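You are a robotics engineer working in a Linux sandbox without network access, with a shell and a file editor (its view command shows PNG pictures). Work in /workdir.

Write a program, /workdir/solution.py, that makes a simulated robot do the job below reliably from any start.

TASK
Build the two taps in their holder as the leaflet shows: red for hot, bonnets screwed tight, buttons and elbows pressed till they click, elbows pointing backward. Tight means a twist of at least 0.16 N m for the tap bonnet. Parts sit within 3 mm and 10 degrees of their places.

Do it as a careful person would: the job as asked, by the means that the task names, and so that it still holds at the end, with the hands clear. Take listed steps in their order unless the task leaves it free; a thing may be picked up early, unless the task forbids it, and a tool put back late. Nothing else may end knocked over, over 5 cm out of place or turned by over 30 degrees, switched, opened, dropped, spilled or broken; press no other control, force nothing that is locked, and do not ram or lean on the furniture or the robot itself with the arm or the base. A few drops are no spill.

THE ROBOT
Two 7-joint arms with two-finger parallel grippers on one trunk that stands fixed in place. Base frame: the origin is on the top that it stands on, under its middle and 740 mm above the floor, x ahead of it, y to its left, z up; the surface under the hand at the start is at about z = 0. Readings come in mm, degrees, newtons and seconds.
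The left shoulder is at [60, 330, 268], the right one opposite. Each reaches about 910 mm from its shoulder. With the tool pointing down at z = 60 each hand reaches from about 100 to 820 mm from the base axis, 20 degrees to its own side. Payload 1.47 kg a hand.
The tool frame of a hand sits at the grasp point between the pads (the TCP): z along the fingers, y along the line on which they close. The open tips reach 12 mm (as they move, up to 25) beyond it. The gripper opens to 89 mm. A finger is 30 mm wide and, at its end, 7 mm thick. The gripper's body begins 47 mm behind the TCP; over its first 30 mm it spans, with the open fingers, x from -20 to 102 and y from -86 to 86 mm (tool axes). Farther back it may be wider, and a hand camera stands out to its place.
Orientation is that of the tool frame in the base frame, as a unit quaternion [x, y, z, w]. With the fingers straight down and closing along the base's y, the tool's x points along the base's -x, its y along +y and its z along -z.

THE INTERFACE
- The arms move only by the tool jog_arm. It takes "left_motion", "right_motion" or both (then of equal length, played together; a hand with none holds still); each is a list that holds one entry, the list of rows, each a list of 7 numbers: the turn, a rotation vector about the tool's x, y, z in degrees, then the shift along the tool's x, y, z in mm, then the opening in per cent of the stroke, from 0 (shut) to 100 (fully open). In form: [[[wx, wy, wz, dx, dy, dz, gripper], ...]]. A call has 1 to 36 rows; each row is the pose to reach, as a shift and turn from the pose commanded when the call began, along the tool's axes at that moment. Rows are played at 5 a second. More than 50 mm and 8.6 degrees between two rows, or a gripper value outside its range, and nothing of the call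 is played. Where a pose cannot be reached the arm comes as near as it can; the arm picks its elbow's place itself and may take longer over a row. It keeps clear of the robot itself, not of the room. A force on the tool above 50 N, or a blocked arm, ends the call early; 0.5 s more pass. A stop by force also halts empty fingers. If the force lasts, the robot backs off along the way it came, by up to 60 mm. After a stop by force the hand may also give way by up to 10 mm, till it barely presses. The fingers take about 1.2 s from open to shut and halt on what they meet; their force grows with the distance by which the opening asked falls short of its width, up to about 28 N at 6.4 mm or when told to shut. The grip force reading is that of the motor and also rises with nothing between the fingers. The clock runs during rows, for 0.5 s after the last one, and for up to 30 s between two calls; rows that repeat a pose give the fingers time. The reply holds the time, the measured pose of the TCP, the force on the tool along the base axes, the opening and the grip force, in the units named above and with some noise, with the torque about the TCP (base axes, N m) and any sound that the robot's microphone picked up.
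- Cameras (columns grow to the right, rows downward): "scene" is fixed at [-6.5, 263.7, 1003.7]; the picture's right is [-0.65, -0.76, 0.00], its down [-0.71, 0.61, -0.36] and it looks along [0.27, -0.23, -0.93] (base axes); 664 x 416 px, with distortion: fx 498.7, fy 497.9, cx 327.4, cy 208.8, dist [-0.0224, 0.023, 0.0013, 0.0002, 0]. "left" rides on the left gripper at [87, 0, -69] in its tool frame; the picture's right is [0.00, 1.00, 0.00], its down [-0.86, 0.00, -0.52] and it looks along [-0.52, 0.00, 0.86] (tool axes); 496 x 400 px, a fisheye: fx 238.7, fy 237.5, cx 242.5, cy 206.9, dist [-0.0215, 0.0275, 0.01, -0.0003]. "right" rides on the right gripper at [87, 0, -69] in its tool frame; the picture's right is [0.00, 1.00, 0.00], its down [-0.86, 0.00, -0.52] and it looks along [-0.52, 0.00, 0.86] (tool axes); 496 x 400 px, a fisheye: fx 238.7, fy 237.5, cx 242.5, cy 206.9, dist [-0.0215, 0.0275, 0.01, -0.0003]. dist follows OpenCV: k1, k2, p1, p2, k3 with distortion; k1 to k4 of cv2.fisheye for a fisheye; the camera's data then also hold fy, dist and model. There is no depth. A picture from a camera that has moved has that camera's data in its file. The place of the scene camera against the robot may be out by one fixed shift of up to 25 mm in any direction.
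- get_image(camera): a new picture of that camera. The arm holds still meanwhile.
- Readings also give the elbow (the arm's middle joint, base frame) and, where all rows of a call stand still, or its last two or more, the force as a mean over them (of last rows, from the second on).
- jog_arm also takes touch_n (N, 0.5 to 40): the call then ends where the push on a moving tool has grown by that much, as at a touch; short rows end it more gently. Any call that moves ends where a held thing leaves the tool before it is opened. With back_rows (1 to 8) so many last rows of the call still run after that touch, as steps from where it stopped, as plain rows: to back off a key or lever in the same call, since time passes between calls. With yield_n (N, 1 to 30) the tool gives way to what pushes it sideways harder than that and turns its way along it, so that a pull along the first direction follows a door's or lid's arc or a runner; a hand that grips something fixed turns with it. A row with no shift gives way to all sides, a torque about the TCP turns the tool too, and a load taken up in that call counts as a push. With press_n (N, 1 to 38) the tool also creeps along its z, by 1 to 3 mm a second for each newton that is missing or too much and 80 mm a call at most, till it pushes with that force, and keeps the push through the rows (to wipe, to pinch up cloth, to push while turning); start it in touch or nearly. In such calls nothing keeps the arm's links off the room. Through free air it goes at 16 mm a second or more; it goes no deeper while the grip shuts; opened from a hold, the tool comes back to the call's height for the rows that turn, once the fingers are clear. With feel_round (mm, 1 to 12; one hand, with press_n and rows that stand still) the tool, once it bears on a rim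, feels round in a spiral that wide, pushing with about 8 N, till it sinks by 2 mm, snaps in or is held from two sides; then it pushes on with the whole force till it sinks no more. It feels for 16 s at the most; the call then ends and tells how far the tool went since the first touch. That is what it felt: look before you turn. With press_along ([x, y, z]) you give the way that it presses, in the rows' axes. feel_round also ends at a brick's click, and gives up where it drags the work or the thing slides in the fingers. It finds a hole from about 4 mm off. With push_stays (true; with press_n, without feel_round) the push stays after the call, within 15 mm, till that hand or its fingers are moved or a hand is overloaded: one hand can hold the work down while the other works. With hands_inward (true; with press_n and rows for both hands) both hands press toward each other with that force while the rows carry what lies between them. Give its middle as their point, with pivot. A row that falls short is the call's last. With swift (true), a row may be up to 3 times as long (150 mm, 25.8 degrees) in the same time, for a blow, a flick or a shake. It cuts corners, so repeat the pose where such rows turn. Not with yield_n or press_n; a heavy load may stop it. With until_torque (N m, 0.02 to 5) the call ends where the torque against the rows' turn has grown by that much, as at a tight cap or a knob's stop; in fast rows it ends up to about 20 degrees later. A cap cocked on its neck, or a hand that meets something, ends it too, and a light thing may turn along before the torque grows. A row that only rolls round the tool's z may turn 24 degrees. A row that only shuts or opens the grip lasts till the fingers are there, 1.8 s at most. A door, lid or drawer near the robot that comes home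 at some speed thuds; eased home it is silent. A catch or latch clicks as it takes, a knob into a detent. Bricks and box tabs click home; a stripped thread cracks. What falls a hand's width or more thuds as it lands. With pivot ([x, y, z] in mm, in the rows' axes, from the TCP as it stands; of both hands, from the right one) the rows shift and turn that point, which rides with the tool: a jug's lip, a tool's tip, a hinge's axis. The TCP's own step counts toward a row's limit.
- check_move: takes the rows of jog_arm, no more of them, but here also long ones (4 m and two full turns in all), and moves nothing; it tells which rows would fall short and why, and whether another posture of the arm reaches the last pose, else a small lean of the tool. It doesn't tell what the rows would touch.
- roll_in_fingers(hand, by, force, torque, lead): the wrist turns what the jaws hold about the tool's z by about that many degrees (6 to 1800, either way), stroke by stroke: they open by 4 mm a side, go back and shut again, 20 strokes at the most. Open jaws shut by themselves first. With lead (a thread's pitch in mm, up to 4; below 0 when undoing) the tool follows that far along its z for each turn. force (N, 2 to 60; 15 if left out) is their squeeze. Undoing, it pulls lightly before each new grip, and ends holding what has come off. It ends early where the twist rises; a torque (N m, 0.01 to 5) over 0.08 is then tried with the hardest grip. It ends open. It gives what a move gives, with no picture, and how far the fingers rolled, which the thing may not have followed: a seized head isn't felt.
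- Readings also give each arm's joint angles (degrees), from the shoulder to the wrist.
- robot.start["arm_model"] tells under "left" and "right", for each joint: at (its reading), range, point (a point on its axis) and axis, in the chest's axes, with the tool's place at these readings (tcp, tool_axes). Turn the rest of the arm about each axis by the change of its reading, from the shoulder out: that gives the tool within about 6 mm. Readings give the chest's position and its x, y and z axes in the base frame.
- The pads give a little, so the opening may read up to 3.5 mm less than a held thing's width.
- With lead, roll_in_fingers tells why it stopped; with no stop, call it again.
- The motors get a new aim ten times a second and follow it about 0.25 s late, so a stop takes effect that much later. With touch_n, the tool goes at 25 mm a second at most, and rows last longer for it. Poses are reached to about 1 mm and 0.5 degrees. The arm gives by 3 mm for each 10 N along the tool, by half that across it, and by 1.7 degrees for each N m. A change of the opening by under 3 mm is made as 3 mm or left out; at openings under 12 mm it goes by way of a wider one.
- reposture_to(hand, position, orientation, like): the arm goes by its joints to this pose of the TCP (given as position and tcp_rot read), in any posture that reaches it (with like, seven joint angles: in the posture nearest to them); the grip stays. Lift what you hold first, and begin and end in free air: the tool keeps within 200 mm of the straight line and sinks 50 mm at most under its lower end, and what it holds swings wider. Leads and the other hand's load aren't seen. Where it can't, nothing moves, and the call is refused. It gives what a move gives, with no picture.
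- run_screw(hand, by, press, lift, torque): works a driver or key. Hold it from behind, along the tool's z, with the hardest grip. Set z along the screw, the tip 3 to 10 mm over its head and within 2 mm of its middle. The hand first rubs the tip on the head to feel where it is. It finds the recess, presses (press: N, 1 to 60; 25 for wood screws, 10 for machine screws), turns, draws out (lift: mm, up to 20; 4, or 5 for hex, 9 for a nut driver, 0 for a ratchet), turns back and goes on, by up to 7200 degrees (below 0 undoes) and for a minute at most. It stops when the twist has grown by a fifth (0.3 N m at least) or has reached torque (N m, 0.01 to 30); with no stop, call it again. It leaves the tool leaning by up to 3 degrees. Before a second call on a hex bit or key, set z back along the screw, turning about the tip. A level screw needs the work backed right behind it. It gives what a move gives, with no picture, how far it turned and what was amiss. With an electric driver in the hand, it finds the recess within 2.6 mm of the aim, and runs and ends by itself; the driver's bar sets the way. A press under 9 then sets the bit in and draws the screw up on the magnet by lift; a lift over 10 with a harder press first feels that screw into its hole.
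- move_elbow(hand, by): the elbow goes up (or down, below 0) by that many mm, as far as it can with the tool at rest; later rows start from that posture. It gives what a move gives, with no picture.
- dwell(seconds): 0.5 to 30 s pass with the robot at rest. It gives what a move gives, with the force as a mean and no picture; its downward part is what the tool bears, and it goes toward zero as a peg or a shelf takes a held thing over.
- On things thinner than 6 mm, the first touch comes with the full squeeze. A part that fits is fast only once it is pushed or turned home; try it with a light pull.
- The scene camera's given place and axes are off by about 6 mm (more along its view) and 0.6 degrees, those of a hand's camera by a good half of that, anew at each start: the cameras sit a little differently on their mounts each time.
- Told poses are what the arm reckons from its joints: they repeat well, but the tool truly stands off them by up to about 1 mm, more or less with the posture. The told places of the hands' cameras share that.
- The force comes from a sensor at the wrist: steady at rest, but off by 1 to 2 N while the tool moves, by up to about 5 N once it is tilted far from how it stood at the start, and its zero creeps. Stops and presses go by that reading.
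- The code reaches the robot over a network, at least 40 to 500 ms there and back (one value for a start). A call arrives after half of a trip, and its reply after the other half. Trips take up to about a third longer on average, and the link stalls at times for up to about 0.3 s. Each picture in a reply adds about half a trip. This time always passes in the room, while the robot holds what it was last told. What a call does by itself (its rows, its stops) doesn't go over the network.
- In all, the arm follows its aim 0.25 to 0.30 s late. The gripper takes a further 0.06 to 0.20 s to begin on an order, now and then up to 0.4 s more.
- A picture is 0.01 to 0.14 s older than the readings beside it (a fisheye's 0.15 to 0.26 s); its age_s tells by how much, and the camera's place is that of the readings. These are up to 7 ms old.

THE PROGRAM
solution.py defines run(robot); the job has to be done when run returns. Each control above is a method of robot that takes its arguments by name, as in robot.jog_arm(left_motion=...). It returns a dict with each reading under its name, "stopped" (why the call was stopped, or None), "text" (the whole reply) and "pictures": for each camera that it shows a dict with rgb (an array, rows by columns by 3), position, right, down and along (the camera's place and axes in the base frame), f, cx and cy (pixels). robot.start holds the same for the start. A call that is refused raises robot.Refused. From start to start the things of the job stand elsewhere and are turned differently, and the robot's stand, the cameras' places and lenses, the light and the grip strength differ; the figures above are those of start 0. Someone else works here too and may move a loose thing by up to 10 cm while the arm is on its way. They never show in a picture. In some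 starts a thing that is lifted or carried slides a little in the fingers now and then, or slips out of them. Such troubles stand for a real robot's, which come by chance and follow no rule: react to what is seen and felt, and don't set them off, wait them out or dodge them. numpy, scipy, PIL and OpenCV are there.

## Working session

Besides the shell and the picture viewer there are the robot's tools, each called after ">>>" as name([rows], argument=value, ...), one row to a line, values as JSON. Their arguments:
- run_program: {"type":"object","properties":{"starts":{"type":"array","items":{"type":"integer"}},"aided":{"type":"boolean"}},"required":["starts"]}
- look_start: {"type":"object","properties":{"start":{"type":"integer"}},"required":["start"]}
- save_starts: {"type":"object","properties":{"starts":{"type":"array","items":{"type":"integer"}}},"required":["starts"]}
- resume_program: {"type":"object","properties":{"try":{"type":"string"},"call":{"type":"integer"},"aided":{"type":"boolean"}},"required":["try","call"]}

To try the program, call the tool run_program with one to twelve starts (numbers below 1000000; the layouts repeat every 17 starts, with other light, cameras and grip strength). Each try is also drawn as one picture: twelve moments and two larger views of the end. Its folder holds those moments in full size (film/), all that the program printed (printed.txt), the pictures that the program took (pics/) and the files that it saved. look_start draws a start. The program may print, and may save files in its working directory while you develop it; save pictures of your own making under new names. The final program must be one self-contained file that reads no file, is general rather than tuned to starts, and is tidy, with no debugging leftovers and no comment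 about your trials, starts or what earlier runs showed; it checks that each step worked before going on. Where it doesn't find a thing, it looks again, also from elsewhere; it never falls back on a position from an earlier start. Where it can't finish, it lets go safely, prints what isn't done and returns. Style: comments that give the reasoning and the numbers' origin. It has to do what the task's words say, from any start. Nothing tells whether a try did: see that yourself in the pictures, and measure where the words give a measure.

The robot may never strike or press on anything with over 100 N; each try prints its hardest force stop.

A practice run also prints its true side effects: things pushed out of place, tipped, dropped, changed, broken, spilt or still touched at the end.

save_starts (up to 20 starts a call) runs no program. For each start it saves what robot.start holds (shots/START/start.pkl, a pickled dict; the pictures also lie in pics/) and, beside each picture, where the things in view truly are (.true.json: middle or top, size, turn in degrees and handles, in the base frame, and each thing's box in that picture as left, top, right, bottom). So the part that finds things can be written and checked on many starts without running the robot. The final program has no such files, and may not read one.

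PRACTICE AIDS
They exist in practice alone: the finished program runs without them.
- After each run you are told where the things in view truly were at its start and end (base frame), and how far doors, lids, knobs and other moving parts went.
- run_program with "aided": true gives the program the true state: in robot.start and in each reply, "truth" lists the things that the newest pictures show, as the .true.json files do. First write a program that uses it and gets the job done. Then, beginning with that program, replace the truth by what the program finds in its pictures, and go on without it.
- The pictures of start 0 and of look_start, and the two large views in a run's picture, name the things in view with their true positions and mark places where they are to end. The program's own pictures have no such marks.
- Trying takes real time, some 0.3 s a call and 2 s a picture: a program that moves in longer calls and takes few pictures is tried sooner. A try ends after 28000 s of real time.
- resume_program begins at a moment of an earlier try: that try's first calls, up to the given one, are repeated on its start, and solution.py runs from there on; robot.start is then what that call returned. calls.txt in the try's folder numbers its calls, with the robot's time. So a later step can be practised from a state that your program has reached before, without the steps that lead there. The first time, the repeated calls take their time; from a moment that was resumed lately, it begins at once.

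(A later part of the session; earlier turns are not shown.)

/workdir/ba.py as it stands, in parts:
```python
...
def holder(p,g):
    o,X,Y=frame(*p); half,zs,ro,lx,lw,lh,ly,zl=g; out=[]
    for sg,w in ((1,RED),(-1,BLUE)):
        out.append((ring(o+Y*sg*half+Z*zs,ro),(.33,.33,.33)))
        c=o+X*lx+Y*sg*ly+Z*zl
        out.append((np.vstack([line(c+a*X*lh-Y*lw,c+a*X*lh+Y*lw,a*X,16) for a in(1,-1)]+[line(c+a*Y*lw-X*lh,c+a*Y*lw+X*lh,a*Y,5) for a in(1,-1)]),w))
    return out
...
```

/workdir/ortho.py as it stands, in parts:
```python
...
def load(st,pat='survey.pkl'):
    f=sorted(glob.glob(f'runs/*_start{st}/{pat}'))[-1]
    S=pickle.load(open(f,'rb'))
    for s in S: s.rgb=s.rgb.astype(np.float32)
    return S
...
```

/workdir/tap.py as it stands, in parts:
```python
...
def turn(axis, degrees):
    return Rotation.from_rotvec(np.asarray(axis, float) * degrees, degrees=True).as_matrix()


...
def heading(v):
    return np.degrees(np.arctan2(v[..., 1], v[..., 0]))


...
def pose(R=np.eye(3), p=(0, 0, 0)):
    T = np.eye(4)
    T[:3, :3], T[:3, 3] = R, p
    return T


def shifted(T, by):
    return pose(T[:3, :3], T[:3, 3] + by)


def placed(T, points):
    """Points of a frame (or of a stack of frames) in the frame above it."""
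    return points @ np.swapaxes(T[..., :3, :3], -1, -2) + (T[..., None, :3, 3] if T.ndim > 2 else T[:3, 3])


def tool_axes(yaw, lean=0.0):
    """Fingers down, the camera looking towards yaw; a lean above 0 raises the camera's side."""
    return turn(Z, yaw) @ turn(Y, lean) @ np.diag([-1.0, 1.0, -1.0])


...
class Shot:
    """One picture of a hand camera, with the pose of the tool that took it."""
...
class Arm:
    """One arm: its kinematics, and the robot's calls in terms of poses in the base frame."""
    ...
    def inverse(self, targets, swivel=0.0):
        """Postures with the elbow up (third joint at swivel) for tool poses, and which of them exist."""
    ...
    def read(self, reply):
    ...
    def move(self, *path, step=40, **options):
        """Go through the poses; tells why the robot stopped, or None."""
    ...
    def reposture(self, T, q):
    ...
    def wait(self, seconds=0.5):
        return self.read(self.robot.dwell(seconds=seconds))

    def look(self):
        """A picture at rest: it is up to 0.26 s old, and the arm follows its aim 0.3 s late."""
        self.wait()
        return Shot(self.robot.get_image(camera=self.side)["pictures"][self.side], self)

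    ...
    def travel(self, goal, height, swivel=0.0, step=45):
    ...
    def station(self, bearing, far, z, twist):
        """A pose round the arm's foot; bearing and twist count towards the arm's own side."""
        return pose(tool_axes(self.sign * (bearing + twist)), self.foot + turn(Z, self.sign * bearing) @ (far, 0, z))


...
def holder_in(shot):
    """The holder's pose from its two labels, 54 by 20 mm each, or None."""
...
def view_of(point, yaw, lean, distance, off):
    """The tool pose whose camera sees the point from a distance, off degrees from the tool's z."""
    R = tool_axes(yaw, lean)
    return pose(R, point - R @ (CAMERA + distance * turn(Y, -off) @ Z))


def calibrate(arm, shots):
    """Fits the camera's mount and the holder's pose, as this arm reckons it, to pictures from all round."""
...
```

```bash
cd /workdir; cat tab.py; python3 tab.py | cut -c1-420; cat cam0.py; cat ortho.py; ls runs
```

```text
import json,pickle,glob,sys
import numpy as np
for s in range(17):
    th={}
    for c in ['scene','left','right']:
        for t in json.load(open(f'shots/{s}/pics/000_{c}.true.json'))['things']:
            th.setdefault((t['name'],tuple(t['centre'])),t)
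    d=pickle.load(open(f'shots/{s}/start.pkl','rb'))
    print('== start',s,'scene cam',d['pictures']['scene']['position'],d['pictures']['scene']['f'],d['pictures']['scene']['rgb'].shape,'hand f',d['pictures']['left']['f'],d['pictures']['left']['rgb'].shape,d['pictures']['left']['model'],'chest',d['chest position'], 'sh',d['arm_model']['left']['point'][0])
    for k in sorted(th):
        t=th[k]; print('  %-18s'%t['name'],[int(x) for x in t['centre']],'yaw',t['yaw'],'tilt',t['tilt'], {a:b for a,b in t.items() if a not in('name','centre','size','yaw','tilt','box','foot_top_z')} or '')
== start 0 scene cam [  -6.5  263.7 1003.7] 498.7 (416, 664, 3) hand f 238.7 (400, 496, 3) fisheye chest [0.1, -0.1, 268.2] sh [60.0, 330.0, 0.0]
  blue hose elbow    [409, -289, 8] yaw 11.0 tilt 90 
  blue plunger       [318, 146, 23] yaw 180.0 tilt 0 
  blue push button   [94, 98, 7] yaw -105.0 tilt 0 
  brass washer       [275, 225, 16] yaw -90.0 tilt 0 
  brass washer       [275, 285, 16] yaw -90.0 tilt 0 
  red hose elbow     [29, -223, 8] yaw 50.0 tilt 90 
  red plunger        [99, 248, 6] yaw -95.0 tilt 98 
  red push button    [171, 428, 7] yaw -128.0 tilt 0 
  spring             [257, 195, 13] yaw 178.0 tilt 0 
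  spring             [286, 367, 13] yaw 94.0 tilt 0 
  tap block          [203, -344, 28] yaw 94.0 tilt 0 
  tap bonnet         [306, 97, 12] yaw -52.0 tilt 0 
  tap bonnet         [311, -78, 12] yaw -127.0 tilt 0 
  tap leaflet        [511, 26, 133] yaw -87.0 tilt 0 
  valve seal         [216, 341, 12] yaw 96.0 tilt 0 
  valve seal         [275, -133, 6] yaw 34.0 tilt 0 
== start 1 scene cam [ -75.  -190.1 1321.4] 539.3 (416, 664, 3) hand f 238.7 (400, 496, 3) fisheye chest [0.0, -0.1, 268.0] sh [60.0, 330.0, 0.0]
  blue hose elbow    [211, -305, 8] yaw 41.0 tilt 90 
  blue plunger       [439, 211, 29] yaw -27.0 tilt 0 
  blue push button   [447, 379, 11] yaw 120.0 tilt 23 
  brass washer       [358, 224, 16] yaw -90.0 tilt 0 
  brass washer       [358, 284, 16] yaw -90.0 tilt 0 
  red hose elbow     [419, -207, 8] yaw -111.0 tilt 90 
  red plunger        [556, 248, 23] yaw 177.0 tilt 0 
  red push button    [433, -64, 7] yaw 37.0 tilt 0 
  spring             [404, 38, 7] yaw -146.0 tilt 0 
  spring             [424, 110, 7] yaw 156.0 tilt 0 
  tap block          [242, -196, 28] yaw 63.0 tilt 0 
  tap bonnet         [220, -63, 12] yaw -132.0 tilt 0 
  tap bonnet         [351, -253, 12] yaw 124.0 tilt 0 
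  tap leaflet        [591, -9, 133] yaw -90.0 tilt 0 
  valve seal         [302, 411, 6] yaw -68.0 tilt 0 
  valve seal         [491, 382, 6] yaw 63.0 tilt 0 
== start 2 scene cam [ -69.5 -152.   985.9] 458.5 (416, 664, 3) hand f 238.7 (400, 496, 3) fisheye chest [0.1, 0.1, 267.9] sh [60.0, 330.0, 0.0]
  blue hose elbow    [413, -14, 8] yaw 44.0 tilt 90 
  blue plunger       [132, 92, 23] yaw -48.0 tilt 0 
  blue push button   [363, 418, 7] yaw 170.0 tilt 0 
  brass washer       [375, 225, 16] yaw -90.0 tilt 0 
  brass washer       [375, 285, 16] yaw -90.0 tilt 0 
  red hose elbow     [316, -160, 8] yaw 163.0 tilt 90 
  red plunger        [89, 232, 23] yaw -114.0 tilt 0 
  red push button    [510, 262, 7] yaw -34.0 tilt 0 
  spring             [301, 395, 6] yaw 6.0 tilt 90 
  spring             [321, 321, 13] yaw 69.0 tilt 0 
  tap block          [176, -136, 28] yaw 108.0 tilt 0 
  tap bonnet         [246, -324, 12] yaw -154.0 tilt 0 
  tap bonnet         [397, -197, 12] yaw 127.0 tilt 0 
  tap leaflet        [614, -28, 133] yaw -88.0 tilt 0 
  valve seal         [202, 184, 6] yaw -103.0 tilt 0 
  valve seal         [416, 212, 12] yaw -103.0 tilt 0 
== start 3 scene cam [-90.1 -18.  990.1] 539.3 (416, 664, 3) hand f 238.7 (400, 496, 3) fisheye chest [0.0, 0.0, 268.1] sh [60.0, 330.0, 0.0]
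  blue hose elbow    [401, -349, 8] yaw -137.0 tilt 90 
  blue plunger       [145, 86, 23] yaw 102.0 tilt 0 
  blue push button   [483, 301, 7] yaw 72.0 tilt 0 
  brass washer       [375, 225, 16] yaw -90.0 tilt 0 
  brass washer       [375, 285, 16] yaw -90.0 tilt 0 
  red hose elbow     [471, -276, 8] yaw -119.0 tilt 90 
  red plunger        [431, 327, 29] yaw -31.0 tilt 0 
  red push button    [369, 179, 10] yaw 44.0 tilt 16 
  spring             [256, 279, 13] yaw -71.0 tilt 0 
  spring             [354, -100, 7] yaw -178.0 tilt 0 
  tap block          [201, -121, 28] yaw 179.0 tilt 0 
  tap bonnet         [363, -170, 12] yaw 49.0 tilt 0 
  tap bonnet         [536, -218, 12] yaw 5.0 tilt 0 
  tap leaflet        [603, 38, 133] yaw -85.0 tilt 0 
  valve seal         [161, 312, 6] yaw 104.0 tilt 0 
  valve seal         [427, 47, 6] yaw -100.0 tilt 0 
== start 4 scene cam [  18.2  -71.7 1018.8] 397.4 (416, 664, 3) hand f 238.7 (400, 496, 3) fisheye chest [-0.0, 0.1, 268.0] sh [60.0, 330.0, 0.0]
  blue hose elbow    [120, -14, 8] yaw -164.0 tilt 90 
  blue plunger       [403, 170, 23] yaw -147.0 tilt 0 
  blue push button   [226, 268, 13] yaw 29.0 tilt 0 
  brass washer       [310, 324, 16] yaw -84.0 tilt 0 
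  brass washer       [317, 265, 16] yaw -84.0 tilt 0 
  red hose elbow     [389, 35, 8] yaw -121.0 tilt 90 
  red plunger        [570, 296, 23] yaw 97.0 tilt 0 
  red push button    [73, 190, 7] yaw -140.0 tilt 0 
  spring             [287, 457, 7] yaw 65.0 tilt 0 
  spring             [491, 295, 7] yaw 32.0 tilt 0 
  tap block          [195, -229, 28] yaw 56.0 tilt 0 
  tap bonnet         [76, 65, 12] yaw 64.0 tilt 0 
  tap bonnet         [283, -23, 12] yaw -29.0 tilt 0 
  tap leaflet        [558, 28, 133] yaw -93.0 tilt 0 
  valve seal         [62, 430, 6] yaw -59.0 tilt 0 
  valve seal         [131, 92, 6] yaw -120.0 tilt 0 
== start 5 scene cam [-129.   -77.8 1041.6] 539.3 (416, 664, 3) hand f 238.7 (400, 496, 3) fisheye chest [0.1, -0.0, 268.0] sh [60.0, 330.0, 0.0]
  blue hose elbow    [404, -30, 8] yaw 149.0 tilt 90 
  blue plunger       [486, 406, 23] yaw 3.0 tilt 0 
  blue push button   [164, 277, 7] yaw 107.0 tilt 0 
  brass washer       [375, 225, 16] yaw -90.0 tilt 0 
  brass washer       [375, 285, 16] yaw -90.0 tilt 0 
  red hose elbow     [119, -163, 8] yaw 84.0 tilt 90 
  red plunger        [212, 79, 23] yaw 58.0 tilt 0 
  red push button    [288, 173, 7] yaw -68.0 tilt 0 
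  spring             [403, 422, 7] yaw -3.0 tilt 0 
  spring             [441, 219, 13] yaw -130.0 tilt 0 
  tap block          [402, -325, 28] yaw 75.0 tilt 0 
  tap bonnet         [150, 37, 12] yaw -44.0 tilt 0 
  tap bonnet         [289, -191, 12] yaw 138.0 tilt 0 
  tap leaflet        [580, 29, 133] yaw -92.0 tilt 0 
  valve seal         [215, 2, 6] yaw 161.0 tilt 0 
  valve seal         [426, 136, 6] yaw -66.0 tilt 0 
== start 6 scene cam [-216.2 -270.3 1391.2] 539.3 (416, 664, 3) hand f 238.7 (400, 496, 3) fisheye chest [0.1, 0.2, 267.9] sh [60.0, 330.0, 0.0]
  blue hose elbow    [362, -181, 8] yaw -69.0 tilt 90 
  blue plunger       [242, 50, 23] yaw -103.0 tilt 0 
  blue push button   [447, -22, 7] yaw 90.0 tilt 0 
  brass washer       [396, 176, 16] yaw -89.0 tilt 0 
  brass washer       [397, 116, 16] yaw -89.0 tilt 0 
  parts board        [369, 175, 7] yaw -89.0 tilt 0 
  red hose elbow     [462, -226, 8] yaw -92.0 tilt 90 
  red plunger        [492, 304, 23] yaw -44.0 tilt 0 
  red push button    [356, 87, 13] yaw -12.0 tilt 0 
  spring             [122, 134, 7] yaw 103.0 tilt 0 
  tap block          [240, -308, 28] yaw -150.0 tilt 0 
  tap bonnet         [186, -67, 12] yaw 74.0 tilt 0 
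  tap bonnet         [289, -484, 12] yaw -31.0 tilt 0 
  tap leaflet        [620, -128, 133] yaw -89.0 tilt 0 
  valve seal         [128, 168, 6] yaw 108.0 tilt 0 
  valve seal         [460, -113, 6] yaw 103.0 tilt 0 
== start 7 scene cam [178.4 893.2 448.3] 518.4 (416, 664, 3) hand f 238.7 (400, 496, 3) fisheye chest [0.0, -0.0, 268.1] sh [60.0, 330.0, 0.0]
  blue hose elbow    [462, -352, 8] yaw 86.0 tilt 90 
  blue plunger       [345, 415, 23] yaw -144.0 tilt 0 
  blue push button   [249, 358, 13] yaw -166.0 tilt 0 
  brass washer       [375, 225, 16] yaw -90.0 tilt 0 
  brass washer       [375, 285, 16] yaw -90.0 tilt 0 
  red hose elbow     [289, -210, 8] yaw -2.0 tilt 90 
  red plunger        [506, 374, 23] yaw 96.0 tilt 0 
  red push button    [179, 174, 7] yaw 165.0 tilt 0 
  spring             [193, 235, 7] yaw -64.0 tilt 0 
  spring             [220, 102, 7] yaw -17.0 tilt 0 
  tap block          [386, -120, 28] yaw -104.0 tilt 0 
  tap bonnet         [312, -403, 12] yaw 176.0 tilt 0 
  tap bonnet         [577, -318, 12] yaw 111.0 tilt 0 
  tap leaflet        [601, -30, 133] yaw -96.0 tilt 0 
  valve seal         [284, -109, 6] yaw -34.0 tilt 0 
  valve seal         [438, 118, 6] yaw -48.0 tilt 0 
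== start 8 scene cam [ -38.9   50.2 1047.6] 494.4 (416, 664, 3) hand f 238.7 (400, 496, 3) fisheye chest [0.0, -0.1, 268.0] sh [60.0, 330.0, 0.0]
  blue hose elbow    [338, -267, 8] yaw -79.0 tilt 90 
  blue plunger       [197, 160, 23] yaw 70.0 tilt 0 
  blue push button   [295, 388, 7] yaw -90.0 tilt 0 
  brass washer       [365, 218, 16] yaw -92.0 tilt 0 
  brass washer       [366, 278, 16] yaw -92.0 tilt 0 
  red hose elbow     [506, -258, 8] yaw 70.0 tilt 90 
  red plunger        [405, 428, 23] yaw -152.0 tilt 0 
  red push button    [467, 95, 7] yaw -20.0 tilt 0 
  spring             [317, 207, 13] yaw 58.0 tilt 0 
  spring             [337, 340, 13] yaw -135.0 tilt 0 
  tap block          [342, -110, 28] yaw -165.0 tilt 0 
  tap bonnet         [249, -256, 12] yaw 121.0 tilt 0 
  tap bonnet         [428, -238, 12] yaw -103.0 tilt 0 
  tap leaflet        [613, 27, 133] yaw -87.0 tilt 0 
  valve seal         [430, 26, 6] yaw -160.0 tilt 0 
  valve seal         [437, 291, 12] yaw -66.0 tilt 0 
== start 9 scene cam [   2.   130.3 1087.9] 404.4 (416, 664, 3) hand f 238.7 (400, 496, 3) fisheye chest [-0.1, 0.1, 268.0] sh [60.0, 330.0, 0.0]
  blue hose elbow    [225, 87, 8] yaw 31.0 tilt 90 
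  blue plunger       [239, 192, 23] yaw 96.0 tilt 0 
  blue push button   [487, 466, 7] yaw 124.0 tilt 0 
  brass washer       [375, 325, 16] yaw -90.0 tilt 0 
  brass washer       [375, 385, 16] yaw -90.0 tilt 0 
  red hose elbow     [385, -10, 8] yaw -75.0 tilt 90 
  red plunger        [210, 273, 23] yaw 88.0 tilt 0 
  red push button    [443, 219, 7] yaw -177.0 tilt 0 
  spring             [73, 189, 7] yaw 158.0 tilt 0 
  spring             [435, 145, 7] yaw -98.0 tilt 0 
  tap block          [193, -71, 28] yaw -7.0 tilt 0 
  tap bonnet         [212, -204, 12] yaw 74.0 tilt 0 
  tap bonnet         [362, -99, 12] yaw -15.0 tilt 0 
  tap leaflet        [595, 98, 133] yaw -88.0 tilt 0 
  valve seal         [399, 471, 12] yaw -118.0 tilt 0 
  valve seal         [421, 101, 6] yaw 75.0 tilt 0 
== start 10 scene cam [ -72.4  -34.7 1042.4] 527.1 (416, 664, 3) hand f 238.7 (400, 496, 3) fisheye chest [0.0, -0.2, 268.2] sh [60.0, 330.0, 0.0]
  blue hose elbow    [233, -198, 8] yaw -157.0 tilt 90 
  blue plunger       [592, 217, 23] yaw -61.0 tilt 0 
  blue push button   [29, 85, 7] yaw -25.0 tilt 0 
  brass washer       [325, 225, 16] yaw -90.0 tilt 0 
  brass washer       [325, 285, 16] yaw -90.0 tilt 0 
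  red hose elbow     [316, -130, 8] yaw -67.0 tilt 90 
  red plunger        [485, 144, 23] yaw -95.0 tilt 0 
  red push button    [92, 425, 7] yaw -30.0 tilt 0 
  spring             [120, 100, 7] yaw -64.0 tilt 0 
  spring             [343, 99, 7] yaw 87.0 tilt 0 
  tap block          [274, -363, 28] yaw -36.0 tilt 0 
  tap bonnet         [113, -19, 12] yaw 26.0 tilt 0 
  tap bonnet         [169, 68, 12] yaw -58.0 tilt 0 
  tap leaflet        [536, -103, 133] yaw -90.0 tilt 0 
  valve seal         [177, 372, 9] yaw -88.0 tilt 90 
  valve seal         [224, 245, 12] yaw -134.0 tilt 0 
== start 11 scene cam [ -84.3  -11.8 1019.6] 539.3 (416, 664, 3) hand f 238.7 (400, 496, 3) fisheye chest [0.1, -0.1, 268.1] sh [60.0, 330.0, 0.0]
  blue hose elbow    [168, -92, 8] yaw -123.0 tilt 90 
  blue plunger       [545, 271, 23] yaw 48.0 tilt 0 
  blue push button   [227, 247, 13] yaw -64.0 tilt 0 
  brass washer       [319, 241, 16] yaw -96.0 tilt 0 
  brass washer       [325, 301, 16] yaw -96.0 tilt 0 
  red hose elbow     [302, -126, 8] yaw 127.0 tilt 90 
  red plunger        [560, 348, 23] yaw -152.0 tilt 0 
  red push button    [188, 362, 11] yaw 123.0 tilt 24 
  spring             [380, 315, 13] yaw -94.0 tilt 0 
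  spring             [408, 84, 7] yaw 102.0 tilt 0 
  tap block          [288, -307, 28] yaw 96.0 tilt 0 
  tap bonnet         [183, 60, 12] yaw 157.0 tilt 0 
  tap bonnet         [430, -48, 12] yaw -11.0 tilt 0 
  tap leaflet        [587, 26, 133] yaw -93.0 tilt 0 
  valve seal         [251, 342, 12] yaw -9.0 tilt 0 
  valve seal         [265, 163, 6] yaw 71.0 tilt 0 
== start 12 scene cam [  88.3 -898.6  429.9] 539.3 (416, 664, 3) hand f 238.7 (400, 496, 3) fisheye chest [0.1, -0.1, 267.8] sh [60.0, 330.0, 0.0]
  blue hose elbow    [411, -84, 8] yaw -159.0 tilt 90 
  blue plunger       [238, 363, 23] yaw -78.0 tilt 0 
  box of gloves      [583, 265, 28] yaw -89.0 tilt 0 
  brass washer       [325, 175, 16] yaw -90.0 tilt 0 
  brass washer       [325, 235, 16] yaw -90.0 tilt 0 
  red hose elbow     [330, -50, 11] yaw 42.0 tilt 90 
  red plunger        [164, 186, 23] yaw -175.0 tilt 0 
  red push button    [126, 25, 7] yaw -54.0 tilt 0 
  spring             [372, 377, 7] yaw -176.0 tilt 0 
  spring             [374, -125, 7] yaw 74.0 tilt 0 
  tap block          [324, -265, 28] yaw -71.0 tilt 0 
  tap bonnet         [361, 41, 12] yaw 127.0 tilt 0 
  tap bonnet         [454, -405, 12] yaw -129.0 tilt 0 
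  tap leaflet        [566, -62, 133] yaw -85.0 tilt 0 
  valve seal         [183, 368, 6] yaw 149.0 tilt 0 
  valve seal         [362, 226, 12] yaw -66.0 tilt 0 
== start 13 scene cam [ -56.2   76.  1052.9] 503.6 (416, 664, 3) hand f 238.7 (400, 496, 3) fisheye chest [-0.0, -0.0, 268.0] sh [60.0, 330.0, 0.0]
  blue hose elbow    [447, -301, 8] yaw 179.0 tilt 90 
  blue plunger       [423, -59, 23] yaw 129.0 tilt 0 
  blue push button   [365, 63, 7] yaw 119.0 tilt 0 
  brass washer       [375, 125, 16] yaw -90.0 tilt 0 
  brass washer       [375, 185, 16] yaw -90.0 tilt 0 
  red hose elbow     [531, -435, 8] yaw 93.0 tilt 90 
  red plunger        [94, 225, 23] yaw -4.0 tilt 0 
  red push button    [199, 205, 7] yaw 101.0 tilt 0 
  spring             [149, 25, 7] yaw -122.0 tilt 0 
  spring             [303, 134, 13] yaw -153.0 tilt 0 
  tap block          [118, -195, 28] yaw 20.0 tilt 0 
  tap bonnet         [217, -434, 12] yaw 43.0 tilt 0 
  tap bonnet         [413, -181, 12] yaw 78.0 tilt 0 
  tap leaflet        [621, -80, 133] yaw -89.0 tilt 0 
  valve seal         [172, -27, 6] yaw 17.0 tilt 0 
  valve seal         [497, 159, 6] yaw 80.0 tilt 0 
== start 14 scene cam [ -70.  -219.  1016.9] 443.0 (416, 664, 3) hand f 238.7 (400, 496, 3) fisheye chest [-0.1, -0.0, 268.1] sh [60.0, 330.0, 0.0]
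  blue hose elbow    [389, -133, 8] yaw 175.0 tilt 90 
  blue plunger       [273, 320, 23] yaw -42.0 tilt 0 
  blue push button   [162, 107, 7] yaw -42.0 tilt 0 
  brass washer       [375, 125, 16] yaw -90.0 tilt 0 
  brass washer       [375, 185, 16] yaw -90.0 tilt 0 
  red hose elbow     [378, -463, 8] yaw 160.0 tilt 90 
  red plunger        [468, -110, 23] yaw 138.0 tilt 0 
  red push button    [337, 75, 7] yaw 111.0 tilt 0 
  spring             [299, -228, 7] yaw 58.0 tilt 0 
  spring             [336, 256, 13] yaw 108.0 tilt 0 
  tap block          [194, -370, 28] yaw 90.0 tilt 0 
  tap bonnet         [154, -51, 12] yaw 131.0 tilt 0 
  tap bonnet         [173, -249, 12] yaw 28.0 tilt 0 
  tap leaflet        [612, -102, 133] yaw -88.0 tilt 0 
  valve seal         [215, -163, 6] yaw 100.0 tilt 0 
  valve seal         [235, -72, 6] yaw -75.0 tilt 0 
== start 15 scene cam [ -91.6  -83.6 1409.5] 539.3 (416, 664, 3) hand f 238.7 (400, 496, 3) fisheye chest [-0.1, 0.1, 267.9] sh [60.0, 330.0, 0.0]
  blue hose elbow    [410, -311, 8] yaw -130.0 tilt 90 
  blue plunger       [424, -246, 23] yaw -86.0 tilt 0 
  blue push button   [166, 20, 7] yaw 99.0 tilt 0 
  brass washer       [375, -75, 16] yaw -90.0 tilt 0 
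  brass washer       [375, -15, 16] yaw -90.0 tilt 0 
  parts board        [348, -15, 7] yaw -90.0 tilt 0 
  red hose elbow     [177, -425, 8] yaw -176.0 tilt 90 
  red plunger        [346, 132, 23] yaw -46.0 tilt 0 
  red push button    [544, 32, 7] yaw 155.0 tilt 0 
  spring             [489, 120, 7] yaw -66.0 tilt 0 
  spring             [561, 75, 7] yaw -45.0 tilt 0 
  tap block          [144, -625, 28] yaw -62.0 tilt 0 
  tap bonnet         [454, -424, 12] yaw 70.0 tilt 0 
  tap bonnet         [462, -580, 12] yaw -13.0 tilt 0 
  tap leaflet        [613, -257, 133] yaw -87.0 tilt 0 
  valve seal         [165, -31, 6] yaw 137.0 tilt 0 
== start 16 scene cam [ -80.7    1.4 1006. ] 539.3 (416, 664, 3) hand f 238.7 (400, 496, 3) fisheye chest [0.1, -0.1, 268.0] sh [60.0, 330.0, 0.0]
  blue hose elbow    [386, -314, 8] yaw 179.0 tilt 90 
  blue plunger       [184, -32, 23] yaw -109.0 tilt 0 
  blue push button   [514, 327, 7] yaw -45.0 tilt 0 
  brass washer       [375, 125, 16] yaw -90.0 tilt 0 
  brass washer       [375, 185, 16] yaw -90.0 tilt 0 
  parts board        [348, 185, 7] yaw -90.0 tilt 0 
  red hose elbow     [230, -299, 8] yaw 25.0 tilt 90 
  red plunger        [160, 28, 23] yaw 118.0 tilt 0 
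  red push button    [462, 70, 7] yaw -148.0 tilt 0 
  spring             [153, 228, 7] yaw -130.0 tilt 0 
  spring             [443, 331, 7] yaw 0.0 tilt 0 
  tap block          [284, -207, 28] yaw -1.0 tilt 0 
  tap bonnet         [423, -118, 12] yaw 66.0 tilt 0 
  tap bonnet         [447, -226, 12] yaw -137.0 tilt 0 
  valve seal         [175, -73, 6] yaw -90.0 tilt 0 
  valve seal         [225, 333, 6] yaw 171.0 tilt 0 
import numpy as np, cv2
def project(pic,P):
    P=np.asarray(P,float); M=np.array([pic['right'],pic['down'],pic['along']]); q=(P-pic['position'])@M.T
    k=pic['dist']
    if pic['model']=='fisheye':
        r=np.hypot(q[...,0],q[...,1])+1e-12; t=np.arctan2(r,q[...,2]); t2=t*t
        s=t*(1+t2*(k[0]+t2*(k[1]+t2*(k[2]+t2*k[3]))))/r
        x,y=q[...,0]*s,q[...,1]*s
    else:
        a,b=q[...,0]/q[...,2],q[...,1]/q[...,2]; r2=a*a+b*b; s=1+r2*(k[0]+r2*(k[1]+r2*k[4]))
        x=a*s+2*k[2]*a*b+k[3]*(r2+2*a*a); y=b*s+k[2]*(r2+2*b*b)+2*k[3]*a*b
    return np.stack([pic['f']*x+pic['cx'],pic['fy']*y+pic['cy']],-1)
def crop(pic,c,half,n=400,up=None):
    """virtual pinhole looking at c; the frame spans +-half mm at c"""
    c=np.asarray(c,float); a=c-pic['position']; a/=np.linalg.norm(a)
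    if up is None: up=np.array([0,0,1.]) if abs(a[2])<0.95 else np.array(pic['down'])
    r=np.cross(a,up); r/=np.linalg.norm(r); d=np.cross(a,r)
    g=np.linspace(-half,half,n); P=c+g[None,:,None]*r+g[:,None,None]*d
    uv=project(pic,P).astype(np.float32)
    return cv2.remap(np.ascontiguousarray(pic['rgb'][...,::-1]),uv[...,0],uv[...,1],cv2.INTER_CUBIC)
def sheet(ims,cols,fn,gain=1.):
    h,w=ims[0].shape[:2]; ims=list(ims)+[np.zeros_like(ims[0])]*(-len(ims)%cols)
    cv2.imwrite(fn,np.clip(np.vstack([np.hstack(ims[i:i+cols]) for i in range(0,len(ims),cols)])*gain,0,255).astype(np.uint8))
from tap import *
import pickle,glob,sys
def load(st,pat='survey.pkl'):
    f=sorted(glob.glob(f'runs/*_start{st}/{pat}'))[-1]
    S=pickle.load(open(f,'rb'))
    for s in S: s.rgb=s.rgb.astype(np.float32)
    return S
def ortho(S,res=1.3):
    xs=np.arange(750,-100,-res); ys=np.arange(900,-900,-res)
    P=np.stack([*np.meshgrid(xs,ys,indexing='ij'),np.zeros((len(xs),len(ys)))+5],-1)
    best=np.zeros(P.shape[:2]); out=np.zeros(P.shape,np.float32)
    for s in S:
        uv=s.project(P); d=P-s.eye; q=-d[...,2]/np.linalg.norm(d,axis=-1)**2
        ok=(uv[...,0]>5)&(uv[...,0]<490)&(uv[...,1]>3)&(uv[...,1]<np.where(abs(uv[...,0]-245)<50,235,290))&(np.linalg.norm(uv-s.middle,axis=-1)<265)
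        m=ok&(q>best); out[m]=s.sample(uv)[m]; best[m]=q[m]
    return np.clip(out[...,::-1]*1.2,0,255).astype(np.uint8)
if __name__=='__main__':
    cv2.imwrite('v/a.png',np.vstack([ortho(load(int(a))) for a in sys.argv[1:]]))
002_start1
003_start2
004_start2
005_start2
006_start2
007_start2
008_start15
008_start4
009_start15
009_start4
```

View /workdir/start0/pics/000_scene.png

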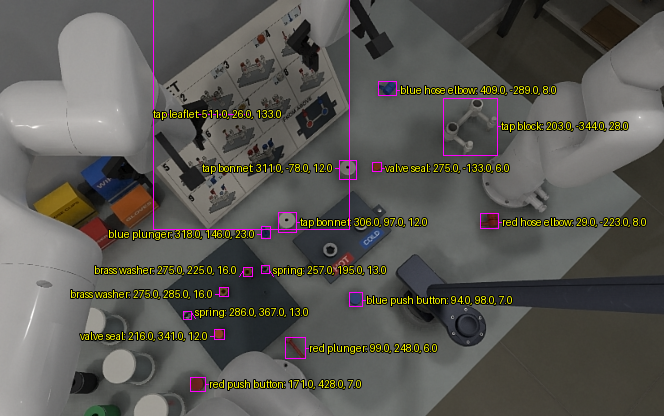

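```bash
cd /workdir; cp solution.py survey_dev.py; cat > ex.py <<'EOF'
import sys,pickle,json,os
from tap import *
np.set_printoptions(precision=2,suppress=True,linewidth=170)
def things(s):
    th={}
    for c in ['scene','left','right']:
        for t in json.load(open(f'/workdir/shots/{s%17}/pics/000_{c}.true.json'))['things']:
            th.setdefault((t['name'],tuple(t['centre'])),t)
    return list(th.values())
class R0:
    def __init__(s,start): s.start=start
def arms_for(robot,st,state=None):
    start=pickle.load(open(f'/workdir/shots/{st}/start.pkl','rb'))
    arms=[Arm(R0(start),s) for s in ('left','right')]
    for A in arms:
        A.robot=robot
        if A.side+'_position' in robot.start: A.read(robot.start); A.aim=A.pose; A.opening=min(100,A.width/0.888)
    if state:
        d=pickle.load(open(state,'rb'))
        for A in arms: A.mount,A.holder=d[A.side]
    return arms
def say(A,tag=''):
    r=A.reply; H=np.linalg.inv(A.holder)@A.pose if hasattr(A,'holder') else A.pose
    extra=[l for l in r['text'].split('\n') if not l.startswith(('left_','right_','chest','t:'))]
    print(f"{tag:14s} t{r['t']:.0f} inH",H[:3,3],'w',A.width,'g',r[A.side+'_grasp_force'],'F',A.force,'M',r[A.side+'_wrist_torque'],'stop',r['stopped'],'|',' / '.join(extra)[:400])
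def grip(A,width):
    A.opening=float(np.clip(width/0.888,0,100)); A.move(A.aim)
N=[0]
def snap(A,name):
    A.wait(); r=A.robot.get_image(camera=A.side); s=Shot(r['pictures'][A.side],A); s.rgb=s.rgb.astype(np.uint8)
    pickle.dump(s,open(f'{N[0]:02d}_{name}.pkl','wb')); N[0]+=1
    return r.get('truth')
def show(truth,H,*names):
    if not truth: print('no truth'); return
    if isinstance(truth,dict): truth=truth.get('things',truth)
    for t in truth:
        if any(n in t['name'] for n in names):
            p=placed(np.linalg.inv(H),np.array(t['centre'],float))
            if np.hypot(*p[:2])<130: print('    TRUE',t['name'],p,'yaw',t['yaw'],'tilt',t['tilt'],{a:b for a,b in t.items() if a not in('name','centre','size','yaw','tilt','box','foot_top_z')})
EOF
cat > solution.py <<'EOF'
import sys,pickle
sys.path.insert(0,'/workdir')
from ex import *
def run(robot):
    arms=[Arm(robot,s) for s in ('left','right')]
    def park(A): A.travel(A.station(45,300,330,90),250)
    for A in arms:
        A.opening=0; T=A.station(45,300,330,90); A.reposture(T,A.inverse(T[None])[0][0])
    H=None
    for A in arms:
        for b in range(-52,0,13):
            if H is None:
                A.travel(A.station(b,390,210,90),210); H=holder_in(A.look())
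        park(A)
    print(H)
    for A in arms:
        c=placed(H,np.array([-17,0,15.])); az=heading(c-A.foot); mine=[]
        for twist,lean,off in ((35,0,8),(35,0,30),(110,20,25),(110,0,8),(180,-20,10),(180,0,30),(250,0,8),(325,20,25),(325,0,8)):
            A.travel(view_of(c,az+A.sign*twist,lean,175,off),120); mine.append(A.look())
        print(A.side,calibrate(A,mine),A.mount,A.holder[:3,3],heading(A.holder[:3,0]))
        park(A)
    pickle.dump({A.side:(A.mount,A.holder) for A in arms},open('arms.pkl','wb'))
    r=arms[0].wait(); print(r.keys()); print(r['text'])
EOF
```

```text
(no output)
```

>>> run_program(starts=[8], aided=true)

```text
start 8: the program ran to its end; ended at 127 s after 80 calls; force stops 0; side effects: none; picture: runs/010_start8/film.png
truly, at the start (base frame, mm): tap block middle [342.0, -110.0, 28.0], turned -165.0 degrees; valve seal middle [430.0, 26.0, 6.0], turned -160.0 degrees; red plunger middle [405.0, 428.0, 23.0], turned -152.0 degrees; spring middle [317.0, 207.0, 13.0], turned 58.0 degrees; brass washer middle [366.0, 278.0, 16.0], turned -92.0 degrees; valve seal middle [437.0, 291.0, 12.0], turned -66.0 degrees; blue plunger middle [197.0, 160.0, 23.0], turned 70.0 degrees; spring middle [337.0, 340.0, 13.0], turned -135.0 degrees; brass washer middle [365.0, 218.0, 16.0], turned -92.0 degrees; tap bonnet middle [249.0, -256.0, 12.0], turned 121.0 degrees; red push button middle [467.0, 95.0, 7.0], turned -20.0 degrees; red hose elbow middle [506.0, -258.0, 8.0], turned 70.0 degrees; tap bonnet middle [428.0, -238.0, 12.0], turned -103.0 degrees; blue push button middle [295.0, 388.0, 7.0], turned -90.0 degrees; blue hose elbow middle [338.0, -267.0, 8.0], turned -79.0 degrees; tap leaflet middle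 [613.0, 27.0, 133.0], turned -87.0 degrees
truly, at the end (base frame, mm): tap block middle [342.0, -110.0, 28.0], turned -165.0 degrees; valve seal middle [430.0, 26.0, 6.0], turned -160.0 degrees; red plunger middle [405.0, 428.0, 23.0], turned -152.0 degrees; spring middle [317.0, 207.0, 13.0], turned 58.0 degrees; brass washer middle [366.0, 278.0, 16.0], turned -92.0 degrees; valve seal middle [437.0, 291.0, 12.0], turned -66.0 degrees; blue plunger middle [197.0, 160.0, 23.0], turned 70.0 degrees; spring middle [337.0, 340.0, 13.0], turned -135.0 degrees; brass washer middle [365.0, 218.0, 16.0], turned -92.0 degrees; tap bonnet middle [249.0, -256.0, 12.0], turned 121.0 degrees; red push button middle [467.0, 95.0, 7.0], turned -20.0 degrees; red hose elbow middle [506.0, -258.0, 8.0], turned 70.0 degrees; tap bonnet middle [428.0, -238.0, 12.0], turned -103.0 degrees; blue push button middle [295.0, 388.0, 7.0], turned -90.0 degrees; blue hose elbow middle [338.0, -267.0, 8.0], turned -79.0 degrees; filter housing middle [268.0, 492.0, 58.0], turned -90.0 degrees
[[  1.    -0.     0.   298.72]
 [  0.     1.     0.    29.94]
 [  0.     0.     1.     0.  ]
 [  0.     0.     0.     1.  ]]
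left 0.9605263157894737 [ 2.33 -0.97  3.24  0.03 -0.15  0.02 -0.03] [297.74  30.94  -0.03] 0.01108946898128243
right 0.9692982456140351 [-1.34 -0.74  3.76 -0.16  0.18 -0.41  0.45] [297.93  30.38   0.05] 0.031143152106059672
dict_keys(['stopped', 'text', 't', 'left_position', 'left_tcp_rot', 'left_contact_force', 'left_mean force', 'left_wrist_torque', 'left_grip_width', 'left_grasp_force', 'left_joint angles', 'left_elbow', 'right_position', 'right_tcp_rot', 'right_contact_force', 'right_mean force', 'right_wrist_torque', 'right_grip_width', 'right_grasp_force', 'right_joint angles', 'right_elbow', 'chest position', 'chest axes', 'truth', 'pictures'])
t: 126.5
left_position: [271.6, 542.4, 330.1]
left_tcp_rot: [0.923, -0.384, 0.001, -0.002]
left_contact_force: [-0.3, -0.1, 0.0]
left_mean force: [-0.29, 0.07, 0.02]
left_wrist_torque: [0.0, -0.05, -0.01]
left_grip_width: 0.0
left_grasp_force: 21.4
left_joint angles: [-42.7, -35.2, -1.7, 131.6, -1.0, 83.5, -89.1]
left_elbow: [-34.0, 246.1, 537.8]
right_position: [272.5, -542.2, 330.3]
right_tcp_rot: [0.923, 0.384, -0.001, 0.002]
right_contact_force: [0.1, 0.2, -0.2]
right_mean force: [-0.06, 0.1, -0.11]
right_wrist_torque: [-0.03, 0.02, 0.0]
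right_grip_width: 0.0
right_grasp_force: 22.8
right_joint angles: [-42.8, -35.1, -1.4, 131.4, -1.1, 83.5, -89.1]
right_elbow: [-33.0, -246.0, 538.1]
chest position: [0.0, -0.1, 268.0]
chest axes: [[1.0, 0.0, 0.0], [0.0, 1.0, 0.0], [0.0, 0.0, 1.0]]
```

```bash
cd /workdir; tail -3 runs/010_start8/calls.txt; cat > solution.py <<'EOF'
import sys,pickle
sys.path.insert(0,'/workdir')
from ex import *
def run(robot):
    L,R=arms_for(robot,8,'/workdir/runs/010_start8/arms.pkl')
    L.opening=R.opening=0
    def park(A): A.travel(A.station(45,300,330,90),250)
    # block
    yaw=-165+90; B=pose(turn(Z,yaw),np.array([342,-110,0.])-turn(Z,yaw)@(22.5,0,0))
    A=R
    G=pose(tool_axes(90),(0,0,49))   # closing along the block's X
    for name,g in (('a',G),('b',pose(tool_axes(-90),(0,0,49)))):
        print(name,A.inverse(np.array([B@g,A.holder@g])))
    A.opening=30/0.888
    A.travel(shifted(B@G,60*Z),150)
    A.move(B@G,step=15,touch_n=5); say(A,'at block')
    grip(A,0); say(A,'gripped')
    A.move(shifted(B@G,60*Z),step=20); say(A,'lifted'); show(snap(A,'block_held'),A.holder,'block')
    goal=shifted(A.holder@G,10*Z)
    A.travel(shifted(goal,35*Z),140); say(A,'over'); show(snap(A,'block_over'),A.holder,'block')
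    A.move(shifted(goal,-4*Z),step=3,touch_n=6); say(A,'down'); show(snap(A,'block_down'),A.holder,'block')
    A.move(shifted(A.aim,-6*Z),step=2,touch_n=15); say(A,'down2'); show(snap(A,'block_down2'),A.holder,'block')
    grip(A,30); say(A,'open')
    A.move(shifted(A.aim,80*Z)); show(snap(A,'block_in'),A.holder,'block')
    # seal 1 by right
    def pick(A,xy,z,yaw,width):
        A.opening=width/0.888
        T=pose(tool_axes(yaw),(*xy,z))
        A.travel(shifted(T,50*Z),150); A.move(T,step=12,touch_n=5); say(A,'at part')
        grip(A,0); say(A,'gripped'); A.move(shifted(T,60*Z),step=25); say(A,'lifted'); snap(A,'held')
    pick(R,(430,26),25+4,90,34)
    C=R.holder@pose(tool_axes(90),(0,-42,66))
    R.travel(shifted(C,45*Z),150); say(R,'over'); show(snap(R,'seal_over'),R.holder,'seal','block')
    R.move(shifted(C,20*Z),step=2,touch_n=4); say(R,'down'); show(snap(R,'seal_down'),R.holder,'seal','block')
    grip(R,30); say(R,'open'); R.move(shifted(R.aim,60*Z)); show(snap(R,'seal_in'),R.holder,'seal','block')
    park(R)
    pick(L,(437,291),25+4+6,0,34)
    C=L.holder@pose(tool_axes(-90),(0,42,66))
    L.travel(shifted(C,45*Z),150); say(L,'over'); show(snap(L,'seal_over'),L.holder,'seal','block')
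    L.move(shifted(C,20*Z),step=2,touch_n=4); say(L,'down'); show(snap(L,'seal_down'),L.holder,'seal','block')
    grip(L,30); say(L,'open'); L.move(shifted(L.aim,60*Z)); show(snap(L,'seal_in'),L.holder,'seal','block')
EOF
```

```text
78 123.3 s jog_arm
79 125.5 s reposture_to
80 126.5 s dwell
```

>>> resume_program(try="010_start8", call=80, aided=true)

```text
start 8: the program crashed; ended at 197 s after 44 calls; force stops 0; side effects: none; picture: runs/011_start8/film.png
truly, at the start (base frame, mm): tap block middle [342.0, -110.0, 28.0], turned -165.0 degrees; valve seal middle [430.0, 26.0, 6.0], turned -160.0 degrees; red plunger middle [405.0, 428.0, 23.0], turned -152.0 degrees; spring middle [317.0, 207.0, 13.0], turned 58.0 degrees; brass washer middle [366.0, 278.0, 16.0], turned -92.0 degrees; valve seal middle [437.0, 291.0, 12.0], turned -66.0 degrees; blue plunger middle [197.0, 160.0, 23.0], turned 70.0 degrees; spring middle [337.0, 340.0, 13.0], turned -135.0 degrees; brass washer middle [365.0, 218.0, 16.0], turned -92.0 degrees; tap bonnet middle [249.0, -256.0, 12.0], turned 121.0 degrees; red push button middle [467.0, 95.0, 7.0], turned -20.0 degrees; red hose elbow middle [506.0, -258.0, 8.0], turned 70.0 degrees; tap bonnet middle [428.0, -238.0, 12.0], turned -103.0 degrees; blue push button middle [295.0, 388.0, 7.0], turned -90.0 degrees; blue hose elbow middle [338.0, -267.0, 8.0], turned -79.0 degrees; tap leaflet middle [613.0, 27.0, 133.0], turned -87.0 degrees
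truly, at the end (base frame, mm): tap block middle [320.0, 31.0, 38.0], turned -90.0 degrees; valve seal middle [298.0, -11.0, 44.0], turned -162.0 degrees; red plunger middle [405.0, 428.0, 23.0], turned -152.0 degrees; spring middle [317.0, 207.0, 13.0], turned 58.0 degrees; brass washer middle [366.0, 278.0, 16.0], turned -92.0 degrees; valve seal middle [437.0, 291.0, 12.0], turned -66.0 degrees; blue plunger middle [197.0, 160.0, 23.0], turned 70.0 degrees; spring middle [337.0, 340.0, 13.0], turned -135.0 degrees; brass washer middle [365.0, 218.0, 16.0], turned -92.0 degrees; tap bonnet middle [249.0, -256.0, 12.0], turned 121.0 degrees; red push button middle [467.0, 95.0, 7.0], turned -20.0 degrees; red hose elbow middle [506.0, -258.0, 8.0], turned 70.0 degrees; tap bonnet middle [428.0, -238.0, 12.0], turned -103.0 degrees; blue push button middle [295.0, 388.0, 7.0], turned -90.0 degrees; blue hose elbow middle [338.0, -267.0, 8.0], turned -79.0 degrees; filter housing middle [268.0, 492.0, 58.0], turned -90.0 degrees
UE tap block [22.07  0.61 37.95] yaw -90.0 tilt 0 {}
at part        t172 inH [132.26  -4.05  28.95] w 34.0 g 0.1 F [-0.1  0.3  0. ] M [-0.04, -0.01, 0.0] stop None | right joints allow a turn about the tool's z of: [80.0, -350.0]
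gripped        t173 inH [132.26  -4.15  28.85] w 16.8 g 27.8 F [-0.1  0.1 -0.1] M [-0.01, -0.01, 0.0] stop None | right joints allow a turn about the tool's z of: [80.0, -350.0]
lifted         t174 inH [131.46  -4.05  89.35] w 16.8 g 27.7 F [ 0.3  0.1 -0.3] M [-0.01, 0.05, -0.01] stop None | right joints allow a turn about the tool's z of: [40.0, -350.0]
over           t179 inH [  0.24 -41.88 110.95] w 16.8 g 28.0 F [ 0.1 -0.1 -0.3] M [0.0, 0.03, 0.0] stop None | right joints allow a turn about the tool's z of: [30.0, -310.0]
    TRUE tap block [22.07  0.61 37.95] yaw -90.0 tilt 0 {}
    TRUE valve seal [  0.04 -42.38  88.95] yaw -160.0 tilt 0 {}
down           t183 inH [  0.14 -41.48  91.05] w 16.8 g 28.4 F [-0.1 -0.4  0.4] M [0.03, 0.02, 0.0] stop stopped in row 13 (right hand): the force on the tool changed by as much as was asked; the commanded pose now lies on the row's line, as far along as the tool got | right joints allow a turn about the tool's z of: [30.0, -310.0] / stopped in row 13 (right hand): the force on the tool changed by as much as was asked; the commanded pose now lies on the row's line, as far along as the tool got
    TRUE tap block [22.07  0.61 37.95] yaw -90.0 tilt 0 {}
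    TRUE valve seal [  0.04 -42.38  68.95] yaw -161.0 tilt 0 {}
open           t185 inH [  0.14 -41.38  91.05] w 30.4 g 0.0 F [ 0.1 -0.2  0. ] M [0.03, 0.02, 0.0] stop None | right joints allow a turn about the tool's z of: [30.0, -310.0]
    TRUE tap block [22.07  0.61 37.95] yaw -90.0 tilt 0 {}
    TRUE valve seal [  0.04 -41.38  43.95] yaw -162.0 tilt 0 {}
Traceback (most recent call last):
  File "solution.py", line 37, in run
    pick(L,(437,291),25+4+6,0,34)
    ~~~~^^^^^^^^^^^^^^^^^^^^^^^^^
  File "solution.py", line 29, in pick
    A.travel(shifted(T,50*Z),150); A.move(T,step=12,touch_n=5); say(A,'at part')
    ~~~~~~~~^^^^^^^^^^^^^^^^^^^^^
  File "/workdir/tap.py", line 378, in travel
    raise Trouble(f"the {self.side} arm does not reach {goal[:3, 3].round()}")
tap.Trouble: the left arm does not reach [437. 291.  85.]
```

```bash
cd /workdir; sed -i "s/if not l.startswith(('left_','right_','chest','t:'))\]/if not l.startswith(('left_','right_','chest','t:','stopped in')) and 'joints allow' not in l]/; s/'stop',r\['stopped'\]/'stop',(r['stopped'] or '')[:110]/" ex.py; head -c 3500 runs/011_start8/printed.txt | sed 's/right joints allow[^\/]*//' | cut -c1-330
```

```text
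a (array([[  41.19,    1.33,    0.  ,  150.14,   -0.01,   28.52, -153.77],
       [  56.56,   11.23,    0.  ,  136.76,   -0.01,   32.01,  146.57]]), array([ True,  True]))
b (array([[ 41.2 ,   1.34,   0.  , 150.14,  -0.01,  28.52,  26.24],
       [ 56.57,  11.22,   0.  , 136.77,  -0.01,  32.  , -33.43]]), array([ True,  True]))
at block       t138 inH [  38.5  -118.6    48.95] w 30.0 g 0.1 F [ 0.1 -0.5 -0.1] M [0.08, 0.01, 0.0] stop None | 
gripped        t140 inH [  38.3  -118.7    48.65] w 8.0 g 28.0 F [-0.1 -0.1 -0.1] M [0.01, 0.0, 0.0] stop None | 
lifted         t142 inH [  38.6  -118.5   109.35] w 8.0 g 21.5 F [-0.1 -0.4 -1. ] M [0.09, 0.0, 0.0] stop None | 
over           t155 inH [ 0.07  0.32 94.25] w 8.0 g 27.2 F [ 0.1 -0.2 -1. ] M [0.03, 0.03, 0.0] stop None | 
    TRUE tap block [22.07  0.61 70.95] yaw -90.0 tilt 1 {}
down           t159 inH [ 0.07  0.02 61.15] w 8.0 g 27.9 F [0.  0.1 0.8] M [-0.09, -0.03, -0.01] stop stopped in row 14 (right hand): the force on the tool changed by as much as was asked; the commanded pose now lies on the row's line, as far along as the tool got | / stopped in row 14 (right hand): the force on the tool changed
    TRUE tap block [22.07 -0.39 37.95] yaw -90.0 tilt 0 {}
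down2          t162 inH [ 0.17  0.42 60.85] w 8.0 g 27.6 F [-3.1 -3.5 11.8] M [-0.36, 0.08, -0.07] stop None | 
    TRUE tap block [22.07  0.61 37.95] yaw -90.0 tilt 0 {}
open           t164 inH [ 0.27  0.32 60.75] w 30.0 g 0.0 F [ 0.1  0.1 -0.1] M [-0.01, 0.01, 0.0] stop None | 
    TRUE tap block [22.07  0.61 37.95] yaw -90.0 tilt 0 {}
at part        t172 inH [132.26  -4.05  28.95] w 34.0 g 0.1 F [-0.1  0.3  0. ] M [-0.04, -0.01, 0.0] stop None | 
gripped        t173 inH [132.26  -4.15  28.85] w 16.8 g 27.8 F [-0.1  0.1 -0.1] M [-0.01, -0.01, 0.0] stop None | 
lifted         t174 inH [131.46  -4.05  89.35] w 16.8 g 27.7 F [ 0.3  0.1 -0.3] M [-0.01, 0.05, -0.01] stop None | 
over           t179 inH [  0.24 -41.88 110.95] w 16.8 g 28.0 F [ 0.1 -0.1 -0.3] M [0.0, 0.03, 0.0] stop None | 
    TRUE tap block [22.07  0.61 37.95] yaw -90.0 tilt 0 {}
    TRUE valve seal [  0.04 -42.38  88.95] yaw -160.0 tilt 0 {}
down           t183 inH [  0.14 -41.48  91.05] w 16.8 g 28.4 F [-0.1 -0.4  0.4] M [0.03, 0.02, 0.0] stop stopped in row 13 (right hand): the force on the tool changed by as much as was asked; the commanded pose now lies on the row's line, as far along as the tool got | / stopped in row 13 (right hand): the force on the tool chan
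    TRUE tap block [22.07  0.61 37.95] yaw -90.0 tilt 0
```

```bash
cd /workdir; tail -3 runs/011_start8/calls.txt; cat >> ex.py <<'EOF'
def park(A): A.travel(A.station(45,300,330,90),250)
def pick(A,xy,z,yaw,width,lean=0):
    A.opening=width/0.888
    T=pose(tool_axes(yaw,lean),(*xy,z))
    A.travel(shifted(T,60*Z),170); A.move(T,step=12,touch_n=5); say(A,'at part')
    grip(A,0); say(A,'gripped'); A.move(shifted(T,60*Z),step=25); say(A,'lifted'); snap(A,'held')
def put(A,y,yaw,z0,z1,name,*names,x=0,touch=4,let=30):
    C=A.holder@pose(tool_axes(yaw),(x,y,0))
    A.travel(shifted(C,z0*Z),170); say(A,'over'); show(snap(A,name+'_over'),A.holder,name,*names)
    A.move(shifted(C,z1*Z),step=2,touch_n=touch); say(A,'down'); show(snap(A,name+'_down'),A.holder,name,*names)
    if let:
        grip(A,let); A.move(shifted(A.aim,50*Z)); show(snap(A,name+'_in'),A.holder,name,*names)
EOF
cat > solution.py <<'EOF'
import sys,pickle
sys.path.insert(0,'/workdir')
from ex import *
def run(robot):
    L,R=arms_for(robot,8,'/workdir/runs/010_start8/arms.pkl')
    pick(L,(437,291),25+4+6,-90,34)
    put(L,42,-90,111,86,'seal')
    pick(L,(405,428),25+28,-90,24)
    put(L,42,-90,135,90,'plunger','seal',let=22)
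    pick(L,(197,160),25+28,-90,24)
    put(L,-42,-90,135,90,'plunger','seal',let=22)
    pick(L,(317,207),25+6+5,-90,28)
    put(L,42,-90,140,92,'spring','plunger',let=26)
    pick(L,(337,340),25+6+5,-90,28)
    put(L,-42,-90,140,92,'spring','plunger',let=26)
    pick(L,(366,278),25+12,180,34)
    put(L,42,-90,140,90,'washer','spring','plunger',let=30)
    pick(L,(365,218),25+12,180,34)
    put(L,-42,-90,140,90,'washer','spring','plunger',let=30)
    park(L)
EOF
```

```text
122 187.3 s get_image
123 194.9 s jog_arm
124 196.9 s reposture_to
```

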